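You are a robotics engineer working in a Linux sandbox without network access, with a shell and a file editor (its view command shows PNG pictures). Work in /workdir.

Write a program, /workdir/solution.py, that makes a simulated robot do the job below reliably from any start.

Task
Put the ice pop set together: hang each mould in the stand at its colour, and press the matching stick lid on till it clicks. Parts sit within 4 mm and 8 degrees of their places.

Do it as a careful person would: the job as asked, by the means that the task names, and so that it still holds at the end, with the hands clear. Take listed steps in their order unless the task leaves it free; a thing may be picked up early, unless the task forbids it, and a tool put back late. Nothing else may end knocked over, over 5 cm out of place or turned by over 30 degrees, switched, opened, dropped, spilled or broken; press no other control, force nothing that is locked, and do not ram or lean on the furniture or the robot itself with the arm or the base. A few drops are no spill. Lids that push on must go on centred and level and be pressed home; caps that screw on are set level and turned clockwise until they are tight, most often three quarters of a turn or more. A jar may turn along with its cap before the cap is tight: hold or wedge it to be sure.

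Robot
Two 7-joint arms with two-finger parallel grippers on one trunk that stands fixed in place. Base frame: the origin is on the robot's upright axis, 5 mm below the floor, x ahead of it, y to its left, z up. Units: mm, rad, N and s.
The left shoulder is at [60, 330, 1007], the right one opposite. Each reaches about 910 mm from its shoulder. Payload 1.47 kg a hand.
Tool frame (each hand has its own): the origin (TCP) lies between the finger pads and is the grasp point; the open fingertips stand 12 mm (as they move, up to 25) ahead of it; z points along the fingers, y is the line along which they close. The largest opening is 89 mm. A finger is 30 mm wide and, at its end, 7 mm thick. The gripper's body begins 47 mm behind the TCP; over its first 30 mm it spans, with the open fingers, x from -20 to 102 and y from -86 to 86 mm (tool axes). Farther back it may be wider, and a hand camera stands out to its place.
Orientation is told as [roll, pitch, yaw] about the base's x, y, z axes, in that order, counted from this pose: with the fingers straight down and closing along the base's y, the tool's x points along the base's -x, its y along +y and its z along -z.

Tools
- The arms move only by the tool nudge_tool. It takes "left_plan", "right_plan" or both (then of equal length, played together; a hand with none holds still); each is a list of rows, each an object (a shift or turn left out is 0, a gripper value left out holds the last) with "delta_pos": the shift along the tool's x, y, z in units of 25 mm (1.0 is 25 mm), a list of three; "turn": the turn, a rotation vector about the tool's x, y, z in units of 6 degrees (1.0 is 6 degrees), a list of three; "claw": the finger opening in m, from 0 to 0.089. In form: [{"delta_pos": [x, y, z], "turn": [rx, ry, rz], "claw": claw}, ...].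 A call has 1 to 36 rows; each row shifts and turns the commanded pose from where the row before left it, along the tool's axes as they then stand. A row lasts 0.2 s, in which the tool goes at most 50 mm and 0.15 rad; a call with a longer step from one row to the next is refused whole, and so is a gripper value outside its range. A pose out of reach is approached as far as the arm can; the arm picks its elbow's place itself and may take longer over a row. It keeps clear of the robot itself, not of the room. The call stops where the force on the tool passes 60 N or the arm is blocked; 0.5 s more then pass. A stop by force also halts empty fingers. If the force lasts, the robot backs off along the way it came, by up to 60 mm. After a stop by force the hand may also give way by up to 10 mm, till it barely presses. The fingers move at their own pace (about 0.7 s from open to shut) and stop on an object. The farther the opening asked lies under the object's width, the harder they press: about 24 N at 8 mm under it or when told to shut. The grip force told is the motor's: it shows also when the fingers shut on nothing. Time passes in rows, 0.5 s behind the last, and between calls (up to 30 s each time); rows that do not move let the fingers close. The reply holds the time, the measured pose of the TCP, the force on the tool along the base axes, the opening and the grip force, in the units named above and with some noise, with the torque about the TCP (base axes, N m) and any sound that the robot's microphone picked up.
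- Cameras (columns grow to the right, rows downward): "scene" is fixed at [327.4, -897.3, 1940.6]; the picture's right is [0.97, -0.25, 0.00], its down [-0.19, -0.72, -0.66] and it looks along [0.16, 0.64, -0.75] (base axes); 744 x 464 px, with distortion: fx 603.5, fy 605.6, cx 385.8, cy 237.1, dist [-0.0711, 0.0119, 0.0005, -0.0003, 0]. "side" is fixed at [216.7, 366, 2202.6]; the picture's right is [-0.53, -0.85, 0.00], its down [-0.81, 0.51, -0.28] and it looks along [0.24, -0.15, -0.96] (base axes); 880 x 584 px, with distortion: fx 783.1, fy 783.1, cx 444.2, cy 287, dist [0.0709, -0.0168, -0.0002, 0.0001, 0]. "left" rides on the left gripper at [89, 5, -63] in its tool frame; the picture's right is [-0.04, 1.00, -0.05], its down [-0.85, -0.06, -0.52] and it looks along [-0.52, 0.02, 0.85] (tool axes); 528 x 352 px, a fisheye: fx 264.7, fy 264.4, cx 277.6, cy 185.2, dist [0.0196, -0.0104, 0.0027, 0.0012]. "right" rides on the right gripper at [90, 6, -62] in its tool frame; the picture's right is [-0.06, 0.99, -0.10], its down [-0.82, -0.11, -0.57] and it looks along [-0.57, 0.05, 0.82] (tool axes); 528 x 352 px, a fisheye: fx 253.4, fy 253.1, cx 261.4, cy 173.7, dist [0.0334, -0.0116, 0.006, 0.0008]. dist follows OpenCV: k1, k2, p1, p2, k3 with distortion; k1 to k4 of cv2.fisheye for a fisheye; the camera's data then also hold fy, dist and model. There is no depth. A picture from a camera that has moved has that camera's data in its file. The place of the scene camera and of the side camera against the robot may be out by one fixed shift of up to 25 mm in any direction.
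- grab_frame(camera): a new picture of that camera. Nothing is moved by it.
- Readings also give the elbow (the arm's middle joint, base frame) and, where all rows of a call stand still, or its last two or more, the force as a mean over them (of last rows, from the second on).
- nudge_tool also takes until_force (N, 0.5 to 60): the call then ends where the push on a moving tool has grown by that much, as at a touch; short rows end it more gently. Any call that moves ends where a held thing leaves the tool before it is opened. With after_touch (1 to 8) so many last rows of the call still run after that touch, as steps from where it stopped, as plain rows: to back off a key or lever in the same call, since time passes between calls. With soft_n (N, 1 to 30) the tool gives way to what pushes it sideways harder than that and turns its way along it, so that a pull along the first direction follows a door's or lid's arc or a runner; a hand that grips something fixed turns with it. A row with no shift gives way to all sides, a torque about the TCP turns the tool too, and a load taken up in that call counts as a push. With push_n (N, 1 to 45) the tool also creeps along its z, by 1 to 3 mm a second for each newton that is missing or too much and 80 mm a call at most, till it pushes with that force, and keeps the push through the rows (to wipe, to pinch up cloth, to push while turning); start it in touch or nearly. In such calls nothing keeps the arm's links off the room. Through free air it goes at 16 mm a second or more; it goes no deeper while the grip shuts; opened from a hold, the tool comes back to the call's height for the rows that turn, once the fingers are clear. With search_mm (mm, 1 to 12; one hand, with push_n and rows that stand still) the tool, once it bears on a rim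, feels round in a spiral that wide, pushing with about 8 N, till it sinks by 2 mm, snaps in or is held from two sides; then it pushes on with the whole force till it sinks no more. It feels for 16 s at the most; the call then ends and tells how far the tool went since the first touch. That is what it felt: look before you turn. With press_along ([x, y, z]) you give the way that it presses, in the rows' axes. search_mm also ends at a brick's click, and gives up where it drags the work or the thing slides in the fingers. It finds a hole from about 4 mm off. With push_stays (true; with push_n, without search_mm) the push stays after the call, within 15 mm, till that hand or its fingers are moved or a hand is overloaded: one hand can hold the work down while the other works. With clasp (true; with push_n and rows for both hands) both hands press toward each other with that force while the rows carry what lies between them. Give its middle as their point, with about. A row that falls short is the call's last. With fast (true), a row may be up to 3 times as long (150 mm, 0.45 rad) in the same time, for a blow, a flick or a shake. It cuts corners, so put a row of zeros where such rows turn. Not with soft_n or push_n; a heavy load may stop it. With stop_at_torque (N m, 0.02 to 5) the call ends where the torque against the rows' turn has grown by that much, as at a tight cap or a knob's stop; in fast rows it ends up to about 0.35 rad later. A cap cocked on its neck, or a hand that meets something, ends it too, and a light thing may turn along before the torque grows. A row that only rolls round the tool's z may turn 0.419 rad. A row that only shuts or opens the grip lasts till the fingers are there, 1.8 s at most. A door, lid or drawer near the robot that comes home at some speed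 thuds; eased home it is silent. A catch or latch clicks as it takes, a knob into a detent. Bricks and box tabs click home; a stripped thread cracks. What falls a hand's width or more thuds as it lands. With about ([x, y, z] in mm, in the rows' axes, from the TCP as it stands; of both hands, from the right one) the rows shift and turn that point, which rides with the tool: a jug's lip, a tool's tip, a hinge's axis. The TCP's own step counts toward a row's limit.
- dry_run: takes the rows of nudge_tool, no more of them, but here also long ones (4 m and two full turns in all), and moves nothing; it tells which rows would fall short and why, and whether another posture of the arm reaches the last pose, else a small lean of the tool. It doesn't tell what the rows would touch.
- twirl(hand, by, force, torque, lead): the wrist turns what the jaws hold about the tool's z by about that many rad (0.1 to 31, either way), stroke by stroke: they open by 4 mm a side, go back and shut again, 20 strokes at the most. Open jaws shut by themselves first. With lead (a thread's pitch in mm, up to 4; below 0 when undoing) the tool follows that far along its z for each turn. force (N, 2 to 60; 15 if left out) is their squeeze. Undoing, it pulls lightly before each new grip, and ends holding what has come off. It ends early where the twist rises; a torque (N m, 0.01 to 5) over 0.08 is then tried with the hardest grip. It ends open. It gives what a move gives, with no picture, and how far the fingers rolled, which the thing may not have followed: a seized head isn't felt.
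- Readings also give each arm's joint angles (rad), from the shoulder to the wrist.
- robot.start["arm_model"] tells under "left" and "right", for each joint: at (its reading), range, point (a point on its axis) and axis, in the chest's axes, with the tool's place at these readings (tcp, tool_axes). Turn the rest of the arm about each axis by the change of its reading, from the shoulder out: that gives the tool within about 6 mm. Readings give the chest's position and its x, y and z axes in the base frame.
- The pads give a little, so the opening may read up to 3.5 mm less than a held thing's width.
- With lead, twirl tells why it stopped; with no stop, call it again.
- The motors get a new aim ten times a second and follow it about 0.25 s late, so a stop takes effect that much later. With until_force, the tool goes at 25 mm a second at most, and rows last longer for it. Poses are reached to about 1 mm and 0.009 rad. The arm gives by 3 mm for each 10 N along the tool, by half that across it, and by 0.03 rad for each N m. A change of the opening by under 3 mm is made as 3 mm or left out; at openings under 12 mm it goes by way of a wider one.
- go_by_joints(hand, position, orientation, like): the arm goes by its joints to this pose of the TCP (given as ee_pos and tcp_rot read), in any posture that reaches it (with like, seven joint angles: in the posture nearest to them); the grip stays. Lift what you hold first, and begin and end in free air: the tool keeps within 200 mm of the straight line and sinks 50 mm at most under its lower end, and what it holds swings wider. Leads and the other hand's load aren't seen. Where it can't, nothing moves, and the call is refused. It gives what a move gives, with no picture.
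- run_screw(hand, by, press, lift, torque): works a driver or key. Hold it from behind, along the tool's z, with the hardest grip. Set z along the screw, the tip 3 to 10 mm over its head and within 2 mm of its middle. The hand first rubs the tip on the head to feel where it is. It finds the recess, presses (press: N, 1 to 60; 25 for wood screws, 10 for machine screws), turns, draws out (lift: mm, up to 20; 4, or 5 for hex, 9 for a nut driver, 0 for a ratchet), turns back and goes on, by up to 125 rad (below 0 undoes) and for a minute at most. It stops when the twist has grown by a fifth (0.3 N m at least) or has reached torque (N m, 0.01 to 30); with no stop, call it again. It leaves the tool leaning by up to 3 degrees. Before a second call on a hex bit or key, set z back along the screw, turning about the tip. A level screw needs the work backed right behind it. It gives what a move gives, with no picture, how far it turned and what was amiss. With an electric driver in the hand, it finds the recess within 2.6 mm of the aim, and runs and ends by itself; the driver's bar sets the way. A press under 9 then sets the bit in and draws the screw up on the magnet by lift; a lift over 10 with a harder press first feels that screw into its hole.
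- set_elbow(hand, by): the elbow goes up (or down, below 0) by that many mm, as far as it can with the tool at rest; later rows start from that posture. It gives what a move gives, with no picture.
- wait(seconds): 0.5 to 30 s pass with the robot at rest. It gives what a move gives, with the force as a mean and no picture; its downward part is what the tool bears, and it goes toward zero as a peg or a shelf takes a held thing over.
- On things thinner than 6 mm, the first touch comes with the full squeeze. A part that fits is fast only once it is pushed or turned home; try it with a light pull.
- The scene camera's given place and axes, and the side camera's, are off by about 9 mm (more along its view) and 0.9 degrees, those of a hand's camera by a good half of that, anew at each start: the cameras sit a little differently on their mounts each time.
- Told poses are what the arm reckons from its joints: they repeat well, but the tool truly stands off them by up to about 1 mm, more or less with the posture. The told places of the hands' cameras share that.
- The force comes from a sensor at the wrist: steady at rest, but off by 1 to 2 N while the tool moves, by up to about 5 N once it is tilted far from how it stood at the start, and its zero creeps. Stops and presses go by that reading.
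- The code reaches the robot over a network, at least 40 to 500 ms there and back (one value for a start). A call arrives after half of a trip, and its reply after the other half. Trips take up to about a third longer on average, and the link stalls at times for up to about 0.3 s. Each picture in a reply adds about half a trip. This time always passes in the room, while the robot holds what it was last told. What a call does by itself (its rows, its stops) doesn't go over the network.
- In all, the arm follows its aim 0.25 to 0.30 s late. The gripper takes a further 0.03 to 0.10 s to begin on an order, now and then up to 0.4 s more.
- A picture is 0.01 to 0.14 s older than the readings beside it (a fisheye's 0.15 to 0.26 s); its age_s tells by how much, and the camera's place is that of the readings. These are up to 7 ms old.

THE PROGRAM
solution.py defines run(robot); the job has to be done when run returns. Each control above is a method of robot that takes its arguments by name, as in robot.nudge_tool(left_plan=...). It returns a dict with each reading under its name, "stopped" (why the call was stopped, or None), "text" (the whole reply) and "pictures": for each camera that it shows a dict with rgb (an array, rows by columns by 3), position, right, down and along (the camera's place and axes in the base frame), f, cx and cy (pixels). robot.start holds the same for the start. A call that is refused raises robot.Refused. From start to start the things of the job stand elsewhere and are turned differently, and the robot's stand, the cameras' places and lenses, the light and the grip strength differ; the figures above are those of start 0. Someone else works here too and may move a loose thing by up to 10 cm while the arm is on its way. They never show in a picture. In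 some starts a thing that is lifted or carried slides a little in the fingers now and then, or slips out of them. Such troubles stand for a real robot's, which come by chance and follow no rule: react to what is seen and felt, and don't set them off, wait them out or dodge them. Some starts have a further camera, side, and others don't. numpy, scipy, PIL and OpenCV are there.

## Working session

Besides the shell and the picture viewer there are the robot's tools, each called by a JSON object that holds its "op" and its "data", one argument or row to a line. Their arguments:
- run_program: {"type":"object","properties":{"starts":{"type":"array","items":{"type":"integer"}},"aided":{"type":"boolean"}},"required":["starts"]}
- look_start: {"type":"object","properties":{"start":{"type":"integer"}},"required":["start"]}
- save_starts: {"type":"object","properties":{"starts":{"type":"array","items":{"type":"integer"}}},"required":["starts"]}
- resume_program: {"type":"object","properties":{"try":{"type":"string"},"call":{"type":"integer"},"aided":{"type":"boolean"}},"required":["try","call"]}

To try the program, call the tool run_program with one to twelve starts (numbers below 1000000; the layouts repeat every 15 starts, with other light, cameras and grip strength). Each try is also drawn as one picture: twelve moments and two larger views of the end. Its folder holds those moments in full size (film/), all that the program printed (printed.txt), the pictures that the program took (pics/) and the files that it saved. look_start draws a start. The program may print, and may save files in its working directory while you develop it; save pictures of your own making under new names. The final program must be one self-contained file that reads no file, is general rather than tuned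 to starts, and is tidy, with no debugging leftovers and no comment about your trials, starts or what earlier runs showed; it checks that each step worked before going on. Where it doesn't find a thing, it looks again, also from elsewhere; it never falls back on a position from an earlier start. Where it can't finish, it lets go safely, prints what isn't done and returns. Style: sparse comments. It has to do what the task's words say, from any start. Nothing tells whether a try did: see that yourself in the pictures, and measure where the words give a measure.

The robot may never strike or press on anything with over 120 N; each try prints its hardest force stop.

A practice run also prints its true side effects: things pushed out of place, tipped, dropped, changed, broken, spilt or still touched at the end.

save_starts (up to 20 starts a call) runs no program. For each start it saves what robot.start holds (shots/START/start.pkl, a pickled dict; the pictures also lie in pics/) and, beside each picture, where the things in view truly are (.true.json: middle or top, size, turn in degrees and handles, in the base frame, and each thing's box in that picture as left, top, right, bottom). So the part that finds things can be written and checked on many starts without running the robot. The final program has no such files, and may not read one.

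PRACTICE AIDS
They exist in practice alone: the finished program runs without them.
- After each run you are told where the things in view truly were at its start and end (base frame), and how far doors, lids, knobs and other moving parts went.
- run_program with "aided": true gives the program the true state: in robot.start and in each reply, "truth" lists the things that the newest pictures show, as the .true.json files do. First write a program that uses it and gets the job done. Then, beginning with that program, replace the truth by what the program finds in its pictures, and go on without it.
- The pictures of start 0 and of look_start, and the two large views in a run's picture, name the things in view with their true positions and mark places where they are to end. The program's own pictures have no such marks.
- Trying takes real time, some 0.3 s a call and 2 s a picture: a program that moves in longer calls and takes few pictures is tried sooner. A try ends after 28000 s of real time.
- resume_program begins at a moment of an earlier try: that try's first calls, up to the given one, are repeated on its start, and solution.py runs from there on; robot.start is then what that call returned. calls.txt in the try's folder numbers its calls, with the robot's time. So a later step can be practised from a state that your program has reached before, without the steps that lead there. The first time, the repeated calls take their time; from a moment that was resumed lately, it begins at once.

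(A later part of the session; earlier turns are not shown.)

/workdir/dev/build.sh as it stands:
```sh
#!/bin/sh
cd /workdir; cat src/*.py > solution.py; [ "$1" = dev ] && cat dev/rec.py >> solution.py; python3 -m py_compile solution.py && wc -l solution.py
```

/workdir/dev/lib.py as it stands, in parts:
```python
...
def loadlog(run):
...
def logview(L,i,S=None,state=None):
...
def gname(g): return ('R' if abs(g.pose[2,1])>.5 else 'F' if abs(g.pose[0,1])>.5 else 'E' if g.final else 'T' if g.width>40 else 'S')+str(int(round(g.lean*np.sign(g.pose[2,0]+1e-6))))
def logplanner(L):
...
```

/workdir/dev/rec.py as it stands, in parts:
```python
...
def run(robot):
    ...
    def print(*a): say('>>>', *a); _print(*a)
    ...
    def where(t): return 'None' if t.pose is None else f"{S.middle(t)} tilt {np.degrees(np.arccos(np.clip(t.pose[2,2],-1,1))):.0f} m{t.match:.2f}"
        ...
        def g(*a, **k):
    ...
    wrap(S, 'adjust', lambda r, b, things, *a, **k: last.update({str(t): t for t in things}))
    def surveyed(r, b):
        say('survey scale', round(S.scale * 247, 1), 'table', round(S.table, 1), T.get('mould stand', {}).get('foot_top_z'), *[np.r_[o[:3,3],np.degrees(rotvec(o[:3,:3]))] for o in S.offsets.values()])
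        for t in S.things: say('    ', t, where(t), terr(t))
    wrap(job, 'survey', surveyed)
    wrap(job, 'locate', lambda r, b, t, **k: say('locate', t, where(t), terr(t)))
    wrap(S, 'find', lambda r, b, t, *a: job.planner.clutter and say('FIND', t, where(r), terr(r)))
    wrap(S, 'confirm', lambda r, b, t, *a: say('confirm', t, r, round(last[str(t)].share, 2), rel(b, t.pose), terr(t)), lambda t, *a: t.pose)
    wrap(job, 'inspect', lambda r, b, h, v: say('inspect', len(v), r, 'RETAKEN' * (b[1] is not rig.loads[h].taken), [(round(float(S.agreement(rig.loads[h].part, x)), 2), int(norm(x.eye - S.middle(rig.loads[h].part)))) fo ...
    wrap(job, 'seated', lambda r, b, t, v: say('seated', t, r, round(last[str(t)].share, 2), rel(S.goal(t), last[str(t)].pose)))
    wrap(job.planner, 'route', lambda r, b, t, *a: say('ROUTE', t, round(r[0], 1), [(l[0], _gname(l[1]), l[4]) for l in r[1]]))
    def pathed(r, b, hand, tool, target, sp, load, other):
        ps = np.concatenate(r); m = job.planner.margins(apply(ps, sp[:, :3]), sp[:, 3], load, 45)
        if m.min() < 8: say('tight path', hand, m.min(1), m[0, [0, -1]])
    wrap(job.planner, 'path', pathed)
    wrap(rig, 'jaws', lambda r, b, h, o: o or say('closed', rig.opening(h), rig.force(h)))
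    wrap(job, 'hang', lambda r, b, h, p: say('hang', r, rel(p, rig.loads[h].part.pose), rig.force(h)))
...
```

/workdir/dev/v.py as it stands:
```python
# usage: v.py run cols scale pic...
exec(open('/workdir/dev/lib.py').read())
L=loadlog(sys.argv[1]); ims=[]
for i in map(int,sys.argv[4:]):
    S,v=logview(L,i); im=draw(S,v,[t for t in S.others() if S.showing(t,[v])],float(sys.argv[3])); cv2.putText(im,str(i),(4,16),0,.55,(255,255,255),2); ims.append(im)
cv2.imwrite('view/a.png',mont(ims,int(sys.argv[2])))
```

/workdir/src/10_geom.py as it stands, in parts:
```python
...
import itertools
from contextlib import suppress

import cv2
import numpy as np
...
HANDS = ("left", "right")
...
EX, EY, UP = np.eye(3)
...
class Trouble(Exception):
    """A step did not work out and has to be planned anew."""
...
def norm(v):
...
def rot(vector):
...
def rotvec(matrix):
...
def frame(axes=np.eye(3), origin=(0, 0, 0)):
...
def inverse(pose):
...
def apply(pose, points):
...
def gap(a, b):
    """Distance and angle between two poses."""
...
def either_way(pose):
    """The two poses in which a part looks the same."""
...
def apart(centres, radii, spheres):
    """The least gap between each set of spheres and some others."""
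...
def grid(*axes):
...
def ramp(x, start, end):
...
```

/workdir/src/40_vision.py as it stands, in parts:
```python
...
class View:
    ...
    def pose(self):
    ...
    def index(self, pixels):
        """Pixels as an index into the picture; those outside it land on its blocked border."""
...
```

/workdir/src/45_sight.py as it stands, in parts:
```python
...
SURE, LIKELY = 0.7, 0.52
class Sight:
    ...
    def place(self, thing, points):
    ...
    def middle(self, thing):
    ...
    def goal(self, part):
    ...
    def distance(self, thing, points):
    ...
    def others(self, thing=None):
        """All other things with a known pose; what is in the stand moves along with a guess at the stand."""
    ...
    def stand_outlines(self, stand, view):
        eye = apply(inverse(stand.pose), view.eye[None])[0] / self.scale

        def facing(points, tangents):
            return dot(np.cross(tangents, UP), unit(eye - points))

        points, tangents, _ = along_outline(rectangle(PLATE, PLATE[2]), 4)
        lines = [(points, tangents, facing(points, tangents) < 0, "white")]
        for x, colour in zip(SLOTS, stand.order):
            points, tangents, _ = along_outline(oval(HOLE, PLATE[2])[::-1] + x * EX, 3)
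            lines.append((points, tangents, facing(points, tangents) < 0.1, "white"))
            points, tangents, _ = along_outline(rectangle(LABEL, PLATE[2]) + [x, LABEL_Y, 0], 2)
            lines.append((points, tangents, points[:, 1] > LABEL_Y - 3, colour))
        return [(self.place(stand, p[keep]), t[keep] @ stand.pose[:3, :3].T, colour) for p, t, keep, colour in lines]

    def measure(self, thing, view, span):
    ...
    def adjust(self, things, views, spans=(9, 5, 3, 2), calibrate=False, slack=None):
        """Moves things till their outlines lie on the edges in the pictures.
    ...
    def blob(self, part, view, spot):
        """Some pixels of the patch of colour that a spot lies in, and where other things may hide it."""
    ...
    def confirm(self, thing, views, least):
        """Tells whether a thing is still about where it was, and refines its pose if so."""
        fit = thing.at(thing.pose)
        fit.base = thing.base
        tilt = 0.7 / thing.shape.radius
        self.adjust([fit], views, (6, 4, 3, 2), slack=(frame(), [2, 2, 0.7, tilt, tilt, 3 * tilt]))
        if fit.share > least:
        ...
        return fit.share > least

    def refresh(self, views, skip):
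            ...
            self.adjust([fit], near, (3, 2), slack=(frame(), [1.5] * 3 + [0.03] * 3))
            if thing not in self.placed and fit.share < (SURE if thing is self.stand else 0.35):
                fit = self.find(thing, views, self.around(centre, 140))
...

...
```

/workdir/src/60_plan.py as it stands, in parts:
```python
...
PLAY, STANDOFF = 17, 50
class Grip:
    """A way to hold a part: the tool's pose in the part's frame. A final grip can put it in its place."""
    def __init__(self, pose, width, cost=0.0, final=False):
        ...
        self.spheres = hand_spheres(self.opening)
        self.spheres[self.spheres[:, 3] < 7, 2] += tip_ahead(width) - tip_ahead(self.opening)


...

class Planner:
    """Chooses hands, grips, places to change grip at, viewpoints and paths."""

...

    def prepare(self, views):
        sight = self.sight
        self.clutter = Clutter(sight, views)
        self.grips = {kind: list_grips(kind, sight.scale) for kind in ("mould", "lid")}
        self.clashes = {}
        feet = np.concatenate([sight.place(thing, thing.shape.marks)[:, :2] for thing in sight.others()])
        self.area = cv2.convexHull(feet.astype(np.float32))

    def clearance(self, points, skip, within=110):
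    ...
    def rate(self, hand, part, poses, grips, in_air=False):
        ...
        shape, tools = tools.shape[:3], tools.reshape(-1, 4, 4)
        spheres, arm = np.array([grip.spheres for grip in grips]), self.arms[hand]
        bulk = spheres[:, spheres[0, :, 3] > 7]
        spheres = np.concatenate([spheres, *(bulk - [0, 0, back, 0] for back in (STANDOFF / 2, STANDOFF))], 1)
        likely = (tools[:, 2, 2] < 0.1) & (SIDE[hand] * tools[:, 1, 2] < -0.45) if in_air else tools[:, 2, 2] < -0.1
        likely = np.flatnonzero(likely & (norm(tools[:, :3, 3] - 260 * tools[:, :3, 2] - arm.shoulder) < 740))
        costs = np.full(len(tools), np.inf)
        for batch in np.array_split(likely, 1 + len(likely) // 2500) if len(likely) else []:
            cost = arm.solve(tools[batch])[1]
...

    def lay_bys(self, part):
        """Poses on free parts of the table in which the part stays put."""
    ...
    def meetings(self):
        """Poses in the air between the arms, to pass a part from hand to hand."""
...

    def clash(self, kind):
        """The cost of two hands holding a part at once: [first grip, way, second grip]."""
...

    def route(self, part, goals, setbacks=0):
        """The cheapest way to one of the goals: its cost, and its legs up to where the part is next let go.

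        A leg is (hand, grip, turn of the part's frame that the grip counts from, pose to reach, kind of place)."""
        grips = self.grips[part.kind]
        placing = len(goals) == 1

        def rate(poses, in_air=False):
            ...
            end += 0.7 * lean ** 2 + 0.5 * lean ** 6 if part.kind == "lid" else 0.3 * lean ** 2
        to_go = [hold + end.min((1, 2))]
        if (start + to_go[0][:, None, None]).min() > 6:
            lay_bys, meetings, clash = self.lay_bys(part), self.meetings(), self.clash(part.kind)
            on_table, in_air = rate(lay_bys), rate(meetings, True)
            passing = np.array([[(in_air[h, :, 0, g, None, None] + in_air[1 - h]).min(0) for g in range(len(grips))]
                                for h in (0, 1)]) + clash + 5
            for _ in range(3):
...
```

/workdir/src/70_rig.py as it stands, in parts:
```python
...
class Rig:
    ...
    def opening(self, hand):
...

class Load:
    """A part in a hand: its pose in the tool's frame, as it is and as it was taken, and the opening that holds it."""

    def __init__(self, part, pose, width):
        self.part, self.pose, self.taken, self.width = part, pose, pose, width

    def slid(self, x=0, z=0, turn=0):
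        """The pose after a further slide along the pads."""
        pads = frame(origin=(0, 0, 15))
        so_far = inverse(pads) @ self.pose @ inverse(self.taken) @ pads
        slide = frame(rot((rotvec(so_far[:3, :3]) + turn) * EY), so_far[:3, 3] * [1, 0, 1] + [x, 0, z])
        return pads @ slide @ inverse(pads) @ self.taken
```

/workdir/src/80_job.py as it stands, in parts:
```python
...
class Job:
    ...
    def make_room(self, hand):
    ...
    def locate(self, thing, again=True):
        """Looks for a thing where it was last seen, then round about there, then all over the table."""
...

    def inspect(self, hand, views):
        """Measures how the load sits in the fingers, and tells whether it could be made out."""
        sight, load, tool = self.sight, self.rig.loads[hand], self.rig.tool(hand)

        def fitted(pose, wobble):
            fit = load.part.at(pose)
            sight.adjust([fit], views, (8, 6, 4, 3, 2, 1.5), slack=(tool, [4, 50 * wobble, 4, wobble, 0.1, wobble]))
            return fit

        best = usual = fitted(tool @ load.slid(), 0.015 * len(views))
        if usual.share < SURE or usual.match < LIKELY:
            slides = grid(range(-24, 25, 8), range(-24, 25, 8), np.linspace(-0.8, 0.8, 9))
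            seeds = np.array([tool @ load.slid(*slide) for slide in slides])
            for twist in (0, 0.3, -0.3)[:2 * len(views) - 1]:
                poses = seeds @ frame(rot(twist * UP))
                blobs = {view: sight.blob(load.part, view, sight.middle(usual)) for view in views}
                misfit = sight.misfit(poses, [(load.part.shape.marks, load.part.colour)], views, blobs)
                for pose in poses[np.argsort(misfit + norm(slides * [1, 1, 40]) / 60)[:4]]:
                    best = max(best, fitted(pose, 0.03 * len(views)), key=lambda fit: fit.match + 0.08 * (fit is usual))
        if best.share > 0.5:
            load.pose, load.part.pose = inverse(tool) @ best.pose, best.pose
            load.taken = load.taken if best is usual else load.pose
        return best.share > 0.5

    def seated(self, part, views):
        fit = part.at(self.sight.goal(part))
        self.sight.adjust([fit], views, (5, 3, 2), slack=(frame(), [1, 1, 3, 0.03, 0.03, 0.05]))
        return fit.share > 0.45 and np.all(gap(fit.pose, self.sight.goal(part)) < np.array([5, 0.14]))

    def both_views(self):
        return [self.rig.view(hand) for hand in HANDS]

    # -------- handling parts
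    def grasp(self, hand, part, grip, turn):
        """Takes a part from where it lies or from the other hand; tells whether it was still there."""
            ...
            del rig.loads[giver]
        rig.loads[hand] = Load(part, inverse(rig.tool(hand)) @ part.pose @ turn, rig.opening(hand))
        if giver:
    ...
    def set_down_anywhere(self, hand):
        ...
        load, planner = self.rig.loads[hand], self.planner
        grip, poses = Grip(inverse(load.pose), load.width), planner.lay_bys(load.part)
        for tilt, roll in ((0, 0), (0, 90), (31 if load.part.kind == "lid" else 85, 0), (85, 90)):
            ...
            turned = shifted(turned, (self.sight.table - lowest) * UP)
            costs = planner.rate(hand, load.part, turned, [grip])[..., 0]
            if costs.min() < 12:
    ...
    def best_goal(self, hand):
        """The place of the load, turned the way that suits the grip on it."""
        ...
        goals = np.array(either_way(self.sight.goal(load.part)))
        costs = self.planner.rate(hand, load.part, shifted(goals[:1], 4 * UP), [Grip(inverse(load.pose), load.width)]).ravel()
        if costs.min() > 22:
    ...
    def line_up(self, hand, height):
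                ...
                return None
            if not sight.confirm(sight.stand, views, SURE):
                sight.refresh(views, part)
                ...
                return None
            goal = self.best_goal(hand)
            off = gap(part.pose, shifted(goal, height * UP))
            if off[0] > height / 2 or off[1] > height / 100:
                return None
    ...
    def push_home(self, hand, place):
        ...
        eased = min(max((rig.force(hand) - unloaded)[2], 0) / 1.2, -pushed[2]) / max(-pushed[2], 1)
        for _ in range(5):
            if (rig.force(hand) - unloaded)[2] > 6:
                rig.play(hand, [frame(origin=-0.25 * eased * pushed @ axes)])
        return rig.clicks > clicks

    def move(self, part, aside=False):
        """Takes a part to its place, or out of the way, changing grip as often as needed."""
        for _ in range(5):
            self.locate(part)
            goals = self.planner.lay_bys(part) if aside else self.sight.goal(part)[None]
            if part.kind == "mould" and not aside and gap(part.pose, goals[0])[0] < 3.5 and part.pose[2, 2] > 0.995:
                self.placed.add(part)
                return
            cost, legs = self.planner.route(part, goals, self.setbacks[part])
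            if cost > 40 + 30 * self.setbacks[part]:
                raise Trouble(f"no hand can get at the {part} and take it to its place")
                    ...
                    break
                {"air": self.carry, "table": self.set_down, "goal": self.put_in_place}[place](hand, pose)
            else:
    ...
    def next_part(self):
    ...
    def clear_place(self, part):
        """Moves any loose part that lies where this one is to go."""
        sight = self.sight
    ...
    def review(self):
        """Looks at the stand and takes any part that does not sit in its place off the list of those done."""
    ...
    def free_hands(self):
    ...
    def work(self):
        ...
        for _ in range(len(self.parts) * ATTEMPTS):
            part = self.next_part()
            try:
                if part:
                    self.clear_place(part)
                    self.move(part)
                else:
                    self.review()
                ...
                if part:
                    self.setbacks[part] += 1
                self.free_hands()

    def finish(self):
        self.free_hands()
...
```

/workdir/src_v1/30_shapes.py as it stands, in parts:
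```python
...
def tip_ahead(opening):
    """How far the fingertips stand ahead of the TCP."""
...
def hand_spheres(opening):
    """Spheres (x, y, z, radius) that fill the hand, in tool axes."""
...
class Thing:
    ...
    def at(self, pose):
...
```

```bash
cd /workdir && python3 - <<'EOF'
p='src/45_sight.py'; s=open(p).read()
old="        return [(self.place(stand, p[keep]), t[keep] @ stand.pose[:3, :3].T, colour) for p, t, keep, colour in lines]\n"
s=s.replace(old,'''        for _, tangents, keep, _ in lines:
            keep &= (abs(tangents[:, 0]) < 0.99) | (np.arange(len(keep)) % 3 == 0)
'''+old); open(p,'w').write(s)
EOF
export OMP_NUM_THREADS=1; python3 dev/t_edge.py 009_start0 009_start106 009_start111 | tail -1
cat > dev/t.py <<'EOF'
exec(open('/workdir/dev/lib.py').read())
L=loadlog('009_start106'); P=logplanner(L); S,_=logview(L,55); P.sight=S; t=S.lids['pink']
c,legs=P.route(t,S.goal(t)[None]); h,g,turn,_,_=legs[0]; tool=t.pose@turn@g.pose; print(gname(g),g.cost,np.degrees(rotvec(turn[:3,:3])))
for n,m in L['moves']:
    if 193<=n<=197: print(n,(inverse(tool)@m['left'][0])[:3,3],m['left'][2],m['left'][3])
    if n==196:
        sp=hand_spheres(m['left'][3]); pts=apply(m['left'][0],sp[:,:3])
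        for o in S.others():
            d=S.distance(o,pts)-sp[:,3]
            if d.min()<25: print('  ',o,d.min().round(1),sp[d.argmin()])
EOF
python3 dev/t.py; python3 dev/v.py 009_start106 3 0.95 52 53 54
```

```text
('stand', False) 225 true [0.59 0.82 0.92 0.97] off [0.29 0.44 0.6 ] ['0:58st', '0:54st', '106:65st']
E50 0.3 [0. 0. 0.]
193 [ -0.04  -2.15 -48.66] [ 0.1 -0.1  0.6] 41.6
195 [ -0.1   -0.29 -42.19] [0.6 0.2 0.5] 41.6
196 [  4.35   1.   -10.6 ] [0.1 0.  1.8] 41.6
   orange lid 1.8 [ -7.   -31.8  -22.28   9.  ]
   pink lid 8.2 [ 11.5  -24.3   13.72   3.5 ]
197 [ -0.52  -0.28 -50.62] [ 0.4 -0.2  0.7] 41.6
```

View /workdir/view/a.png

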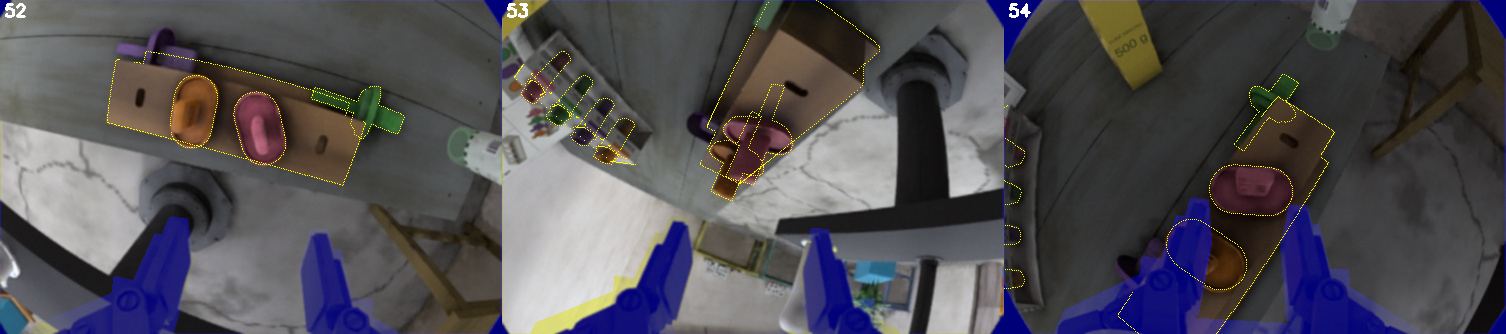

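```bash
cd /workdir && python3 - <<'EOF'
p='src/60_plan.py'; s=open(p).read()
s=s.replace('''        self.spheres[self.spheres[:, 3] < 7, 2] += tip_ahead(width) - tip_ahead(self.opening)
''','''        radii = self.spheres[:, 3]
        small, large = self.spheres[(radii < 2) | (abs(radii - 8.5) < 1)], self.spheres[(radii > 10) & (radii < 40)]
        self.spheres[radii < 7, 2] += tip_ahead(width) - tip_ahead(self.opening)
        self.swept = np.concatenate([self.spheres, *(some - [0, 0, back, 0] for some, count in ((small, 5), (large, 2))
                                                     for back in np.linspace(STANDOFF, 0, count, endpoint=False))])
''')
s=s.replace('''        bulk = spheres[:, spheres[0, :, 3] > 7]
        spheres = np.concatenate([spheres, *(bulk - [0, 0, back, 0] for back in (STANDOFF / 2, STANDOFF))], 1)
''','').replace("np.array([grip.spheres for grip in grips]), self.arms[hand]","np.array([grip.swept for grip in grips]), self.arms[hand]")
s=s.replace("1 + len(likely) // 2500","1 + len(likely) // 1000")
s=s.replace("        self.clashes = {}\n","")
old=s[s.index('    def clash('):s.index('    def route(')]
s=s.replace(old,'')
s=s.replace('''class Planner:
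''','''@cache
def clash(a, b):
    """The cost of two hands holding a part at once, with the second grip either way round."""
    if a.final == b.final:
        return np.inf, np.inf
    first = np.c_[apply(a.pose, a.spheres[:, :3]), a.spheres[:, 3]]
    clear = apart(apply(np.array(either_way(frame())) @ b.pose, b.spheres[:, :3]), b.spheres[:, 3], first)
    return np.where(clear > 5, 2 * ramp(clear, 14, 5), np.inf)


class Planner:
''')
s=s.replace('''    def route(self, part, goals, setbacks=0):''','''    def route(self, part, goals, setbacks=0, holder=None, held=None):''')
s=s.replace('''pose to reach, kind of place)."""
        grips = self.grips[part.kind]
''','''pose to reach, kind of place).
        A part that a holder has in a grip already gets another grip first."""
        grips = self.grips[part.kind] + ([held] if holder else [])
''')
s=s.replace('''        to_go = [hold + end.min((1, 2))]
''','''        if holder:
            start[:], end[..., -1] = np.inf, np.inf
            start[HANDS.index(holder), 0, 0, -1] = 0
        to_go = [hold + end.min((1, 2))]
''')
s=s.replace('''            lay_bys, meetings, clash = self.lay_bys(part), self.meetings(), self.clash(part.kind)
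''','''            lay_bys, meetings = self.lay_bys(part), self.meetings()
            clashes = np.array([[clash(a, b) for b in grips] for a in grips]).swapaxes(1, 2)
''').replace("for h in (0, 1)]) + clash + 5","for h in (0, 1)]) + clashes + 5")
open(p,'w').write(s)

p='src/10_geom.py'; s=open(p).read()
s=s.replace("from contextlib import suppress\n","from contextlib import suppress\nfrom functools import cache\n"); open(p,'w').write(s)

p='src/70_rig.py'; s=open(p).read()
old=s[s.index('class Load:'):]
new='''class Load:
    """A part in a hand: its pose in the tool's frame, whether that is well known, and the opening that holds it."""

    def __init__(self, part, pose, sure, width, final):
        self.part, self.pose, self.sure, self.width, self.final = part, pose, sure, width, final

    @property
    def grip(self):
        return Grip(inverse(self.pose), self.width, final=self.final)


'''
s=s.replace(old,new); open(p,'w').write(s)

p='src/80_job.py'; s=open(p).read()
old=s[s.index('    def inspect('):s.index('    def seated(')]
new='''    def inspect(self, hand, views):
        """Finds out whether and how the load has slid in the fingers; tells whether it could be made out."""
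        sight, load, tool = self.sight, self.rig.loads[hand], self.rig.tool(hand)

        def fitted(pose, spans, slack):
            fit = load.part.at(pose)
            sight.adjust([fit], views, spans, slack=(tool, slack))
            return fit

        def freely(pose):
            return fitted(pose, (8, 6, 4, 3, 2, 1.5), [5, 1, 5, 0.015 * len(views), 0.12, 0.015 * len(views)])

        best = kept = fitted(tool @ load.pose, (2, 1.5), [0.6, 0.5, 0.6, 0.008, 0.012, 0.008])
        if kept.share < 0.85 or not load.sure:
            fits = [freely(kept.pose)]
            if max(kept.share, fits[0].share) < SURE:
                slides, pads = grid(range(-24, 25, 8), np.linspace(-0.8, 0.8, 9), range(-24, 25, 8)), frame(origin=15 * UP)
                slid = tool @ pads @ frame(rot(slides * EY), slides * [1, 0, 1]) @ inverse(pads) @ load.pose
                blobs = {view: sight.blob(load.part, view, sight.middle(kept)) for view in views}
                for twist in (0, 0.3, -0.3)[:2 * len(views) - 1]:
                    poses = slid @ frame(rot(twist * UP))
                    misfit = sight.misfit(poses, [(load.part.shape.marks, load.part.colour)], views, blobs)
                    fits += [freely(pose) for pose in poses[np.argsort(misfit + norm(slides * [1, 40, 1]) / 60)[:4]]]
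            fit = max(fits, key=lambda fit: fit.match - 0.2 * gap(fit.pose, kept.pose)[1])
            margin = 0.12 if load.sure or len(views) == 1 else 0
            if min(fit.share - kept.share, fit.match - kept.match) > margin and fit.share > LIKELY:
                best, load.sure = fit, False
        load.pose, load.part.pose = inverse(tool) @ best.pose, best.pose
        load.sure |= len(views) > 1 and best.match > LIKELY
        return best.share > 0.35

'''
s=s.replace(old,new)
s=s.replace("Load(part, inverse(rig.tool(hand)) @ part.pose @ turn, rig.opening(hand))","Load(part, inverse(rig.tool(hand)) @ part.pose @ turn, abs(turn[0, 1]) < 0.1,\n                               rig.opening(hand), grip.final)")
s=s.replace("grip, poses = Grip(inverse(load.pose), load.width), planner.lay_bys(load.part)","poses = planner.lay_bys(load.part)").replace("turned, [grip])[..., 0]","turned, [load.grip])[..., 0]")
s=s.replace("[Grip(inverse(load.pose), load.width)]","[load.grip]")
s=s.replace('''            goal = self.best_goal(hand)
            self.make_room(hand)
''','''            goal, rig.loads[hand].sure = self.best_goal(hand), False
            self.make_room(hand)
''')
old=s[s.index('        for _ in range(5):\n            self.locate(part)'):s.index('                {"air": self.carry')]
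new='''        for _ in range(5):
            hold = [item for hand, load in self.rig.loads.items() for item in (hand, load.grip)]
            if not hold:
                self.locate(part)
                if part.kind == "mould" and norm(self.sight.middle(part) - self.sight.middle(part.at(self.sight.goal(part)))) < 3.5 and part.pose[2, 2] > 0.99:
                    self.placed.add(part)
                    return
            goals = self.planner.lay_bys(part) if aside else self.sight.goal(part)[None]
            cost, legs = self.planner.route(part, goals, self.setbacks[part], *hold)
            if cost > 40 + 30 * self.setbacks[part] * (not hold):
                raise Trouble(f"no hand can get at the {part} and take it to its place")
            for hand, grip, turn, pose, place in legs:
                if hand not in self.rig.loads and not self.grasp(hand, part, grip, turn):
                    break
'''
s=s.replace(old,new)
s=s.replace('''            fit = thing.at(thing.pose)
            sight.adjust([fit], views, (7, 4, 3, 2))
            if fit.match < SURE:
''','''            fits = [thing.at(thing.pose)] + ([thing.at(sight.goal(thing))] if thing in self.parts else [])
            sight.adjust(fits, views, (7, 4, 3, 2))
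            fit = max(fits, key=sight.credit)
            if fit.match < SURE:
''')
s=s.replace('''            part = self.next_part()
            try:
                if part:
                    self.clear_place(part)
                    self.move(part)
''','''            held = [load.part for load in self.rig.loads.values()]
            part = held[0] if held else self.next_part()
            try:
                if part:
                    if not held:
                        self.clear_place(part)
                    self.move(part)
''').replace('''                    self.setbacks[part] += 1
                self.free_hands()
''','''                    self.setbacks[part] += 1
                if held:
                    self.free_hands()
''')
s=s.replace('''        sight = self.sight
        if part.kind == "mould":
            way_in''','''        sight = self.sight
        if self.setbacks[part] > 1 and self.placed:
            self.review()
            if part.kind == "lid" and sight.moulds[part.colour] not in self.placed:
                raise Trouble(f"the {part} has no mould to go on")
        if part.kind == "mould":
            way_in''').replace('"""Moves any loose part that lies where this one is to go."""','"""Makes sure that the place of a part is ready for it, and moves any loose part that lies there."""')
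open(p,'w').write(s)

p='src/45_sight.py'; s=open(p).read()
s=s.replace('''fit.share < (SURE if thing is self.stand else 0.35):''','''fit.share < (0.4 if thing in self.parts else LIKELY):''')
open(p,'w').write(s)
p='src/80_job.py'; s=open(p).read()
s=s.replace("sight.confirm(sight.stand, views, SURE)","sight.confirm(sight.stand, views, 0.62)")
open(p,'w').write(s)
p='dev/rec.py'; s=open(p).read()
s=s.replace("'RETAKEN' * (b[1] is not rig.loads[h].taken)","'SLID' * bool(np.any(gap(b[0], rig.loads[h].pose) > np.array([2.5, .05])))").replace("(rig.loads[h].pose, rig.loads[h].taken)","(rig.loads[h].pose,)").replace("l.taken","l.sure")
open(p,'w').write(s)
EOF
dev/build.sh dev; export OMP_NUM_THREADS=1; (python3 dev/t_vis.py 105 106 107 108 109 110 > /tmp/a.txt 2>&1 & python3 dev/t_vis.py 111 112 113 116 118 119 > /tmp/b.txt 2>&1; wait); cat /tmp/a.txt /tmp/b.txt | cut -c1-92;  (python3 dev/t_plan.py 106 107 108 > /tmp/a.txt 2>&1 & python3 dev/t_plan.py 109 112 113 > /tmp/b.txt 2>&1; wait); cat /tmp/a.txt /tmp/b.txt
cat > dev/t.py <<'EOF'
exec(open('/workdir/dev/lib.py').read())
L=loadlog('009_start106'); P=logplanner(L)
for i in (23,48,91):
    S,_=logview(L,i); P.sight=S; (h,(name,pose,_,w)),=L['pics'][i-1]['loads'].items(); t=next(t for t in S.things if str(t)==name); t0=time.time()
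    c,legs=P.route(t,S.goal(t)[None],1,h,Grip(inverse(pose),w,final=True)); print(t,c,[(l[0],gname(l[1]),l[4]) for l in legs],time.time()-t0)
EOF
python3 dev/t.py
```

```text
1918 solution.py
== 105 [ 0.63 23.35  0.91] dz 1.3 [0.97 0.81 0.96 0.94 0.96 0.82 0.82 0.94 0.92 0.94] [0.97 
== 106 [ 0.63 22.12  0.92] dz 1.1 [0.97 0.77 0.95 0.91 0.86 0.95 0.84 0.49 0.9  0.94] [0.96 
   orange lid 0.84 0.81 [ 1.22  0.03 -2.64 -0.27  1.02]
   purple lid 0.49 0.64 [ 1.37  2.49  4.17 -6.74 -0.01]
== 107 [ 0.55 20.13  0.88] dz -0.1 [0.99 0.86 0.95 0.96 0.95 0.95 0.68 0.92 0.91 0.84] [0.98
== 108 [ 0.56 22.46  0.78] dz 1.9 [0.99 0.98 0.92 0.94 0.91 0.89 0.84 0.95 0.92 0.94] [0.99 
   green lid 0.92 0.92 [ 0.13  0.56  0.56 73.53  0.69]
== 109 [ 0.54 19.7   0.89] dz -0.5 [0.98 0.89 0.94 0.91 0.96 0.93 0.84 0.93 0.92 0.92] [0.98
== 110 [ 0.57 23.65  0.81] dz 0.2 [0.94 0.85 0.97 0.96 0.92 0.95 0.68 0.9  0.9  0.83] [0.95 
== 111 [ 0.63 23.57  0.83] dz 1.7 [0.99 0.8  0.97 0.94 0.96 0.96 0.8  0.94 0.91 0.93] [0.99 
== 112 [ 0.62 24.87  0.92] dz 2.8 [0.98 0.71 0.97 0.93 0.97 0.95 0.77 0.92 0.86 0.88] [0.98 
== 113 [ 0.55 22.41  0.91] dz 1.5 [0.94 0.82 0.93 0.93 0.9  0.96 0.81 0.89 0.93 0.89] [0.94 
== 116 [ 0.55 23.77  0.92] dz 1.0 [0.94 0.79 0.96 0.97 0.94 0.96 0.78 0.91 0.89 0.84] [0.95 
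== 118 [ 0.55 25.78  0.91] dz 3.7 [0.97 0.82 0.97 0.94 0.95 0.96 0.66 0.95 0.91 0.91] [0.99 
== 119 [ 0.54 20.38  0.87] dz -0.7 [0.98 0.93 0.95 0.95 0.95 0.95 0.87 0.92 0.92 0.9 ] [0.98
106 10 pi(2.2)lE50 gr(1.3)lE40 pu(1.3)lE-40 or(0.6)lF-20 | pi(8.5)lE40(2.6)lE50 gr(6.9)rE-70(1.5)lE40 pu(15.7)lR90(1.4)lE40 or(0.4)lE10
107 8 or(1.4)lF40 pu(0.8)lF40 gr(0.7)lF30 pi(0.7)lF30 | or(29.3)rF50>lT70(6.2)rE60 pu(22.7)rR90>lF50 gr(1.5)rE40 pi(3.4)rF50
108 4 or(0.6)lF-20 pu(0.6)lF-10 gr(0.6)lF-20 pi(0.6)lF-20 | or(1.9)lE-30 pu(1.9)lE-30 gr(12.3)lF90>rS100>lF0 pi(3.9)lE-50
109 9 pi(1.1)lE20 gr(1.1)lE20 pu(0.6)lF-20 or(1.8)lE30 | pi(1.5)lE30 gr(6.8)rS125>lE10 pu(10.2)lR90(1.9)lE40 or(8.7)rS-80>lF10
112 4 or(1.2)lE40 pu(0.8)rF40 gr(1.4)lE30 pi(0.5)lF-10 | or(9.6)rR90(1.3)lE40 pu(1.1)lE30 gr(1.5)rE-30 pi(0.1)lF10
113 6 pi(0.9)lF40 gr(0.6)lF30 pu(0.7)lF30 or(0.5)lF20 | pi(1.0)lF40 gr(7.1)rT90>lF30 pu(12.1)rR90>lF50 or(0.6)lF30
pink mould 8.481532646478573 [('left', 'E50', 'table')] 1.2069015502929688
orange mould 6.079360506489126 [('left', 'F-20', 'table')] 1.1432607173919678
orange lid 12.72954658597576 [('left', 'E10', 'air'), ('right', 'S-100', 'air'), ('left', 'F20', 'goal')] 2.9700446128845215
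```

```bash
cd /workdir && ls && wc -l src/*.py solution.py && cat dev/build.sh && ls runs | tail -20
```

```text
__pycache__
dev
pics
runs
shots
solution.py
src
src_v1
start0
view
   128 src/10_geom.py
    75 src/20_kin.py
   139 src/30_shapes.py
   147 src/40_vision.py
   385 src/45_sight.py
    59 src/50_room.py
   292 src/60_plan.py
   125 src/70_rig.py
   491 src/80_job.py
  1918 solution.py
  3759 total
#!/bin/sh
cd /workdir; cat src/*.py > solution.py; [ "$1" = dev ] && cat dev/rec.py >> solution.py; python3 -m py_compile solution.py && wc -l solution.py
003_start0
004_start0
005_start105
005_start106
005_start107
005_start108
005_start109
005_start110
005_start111
005_start112
005_start113
005_start116
005_start118
005_start119
006_start111
007_start111
008_start111
009_start0
009_start106
009_start111
```

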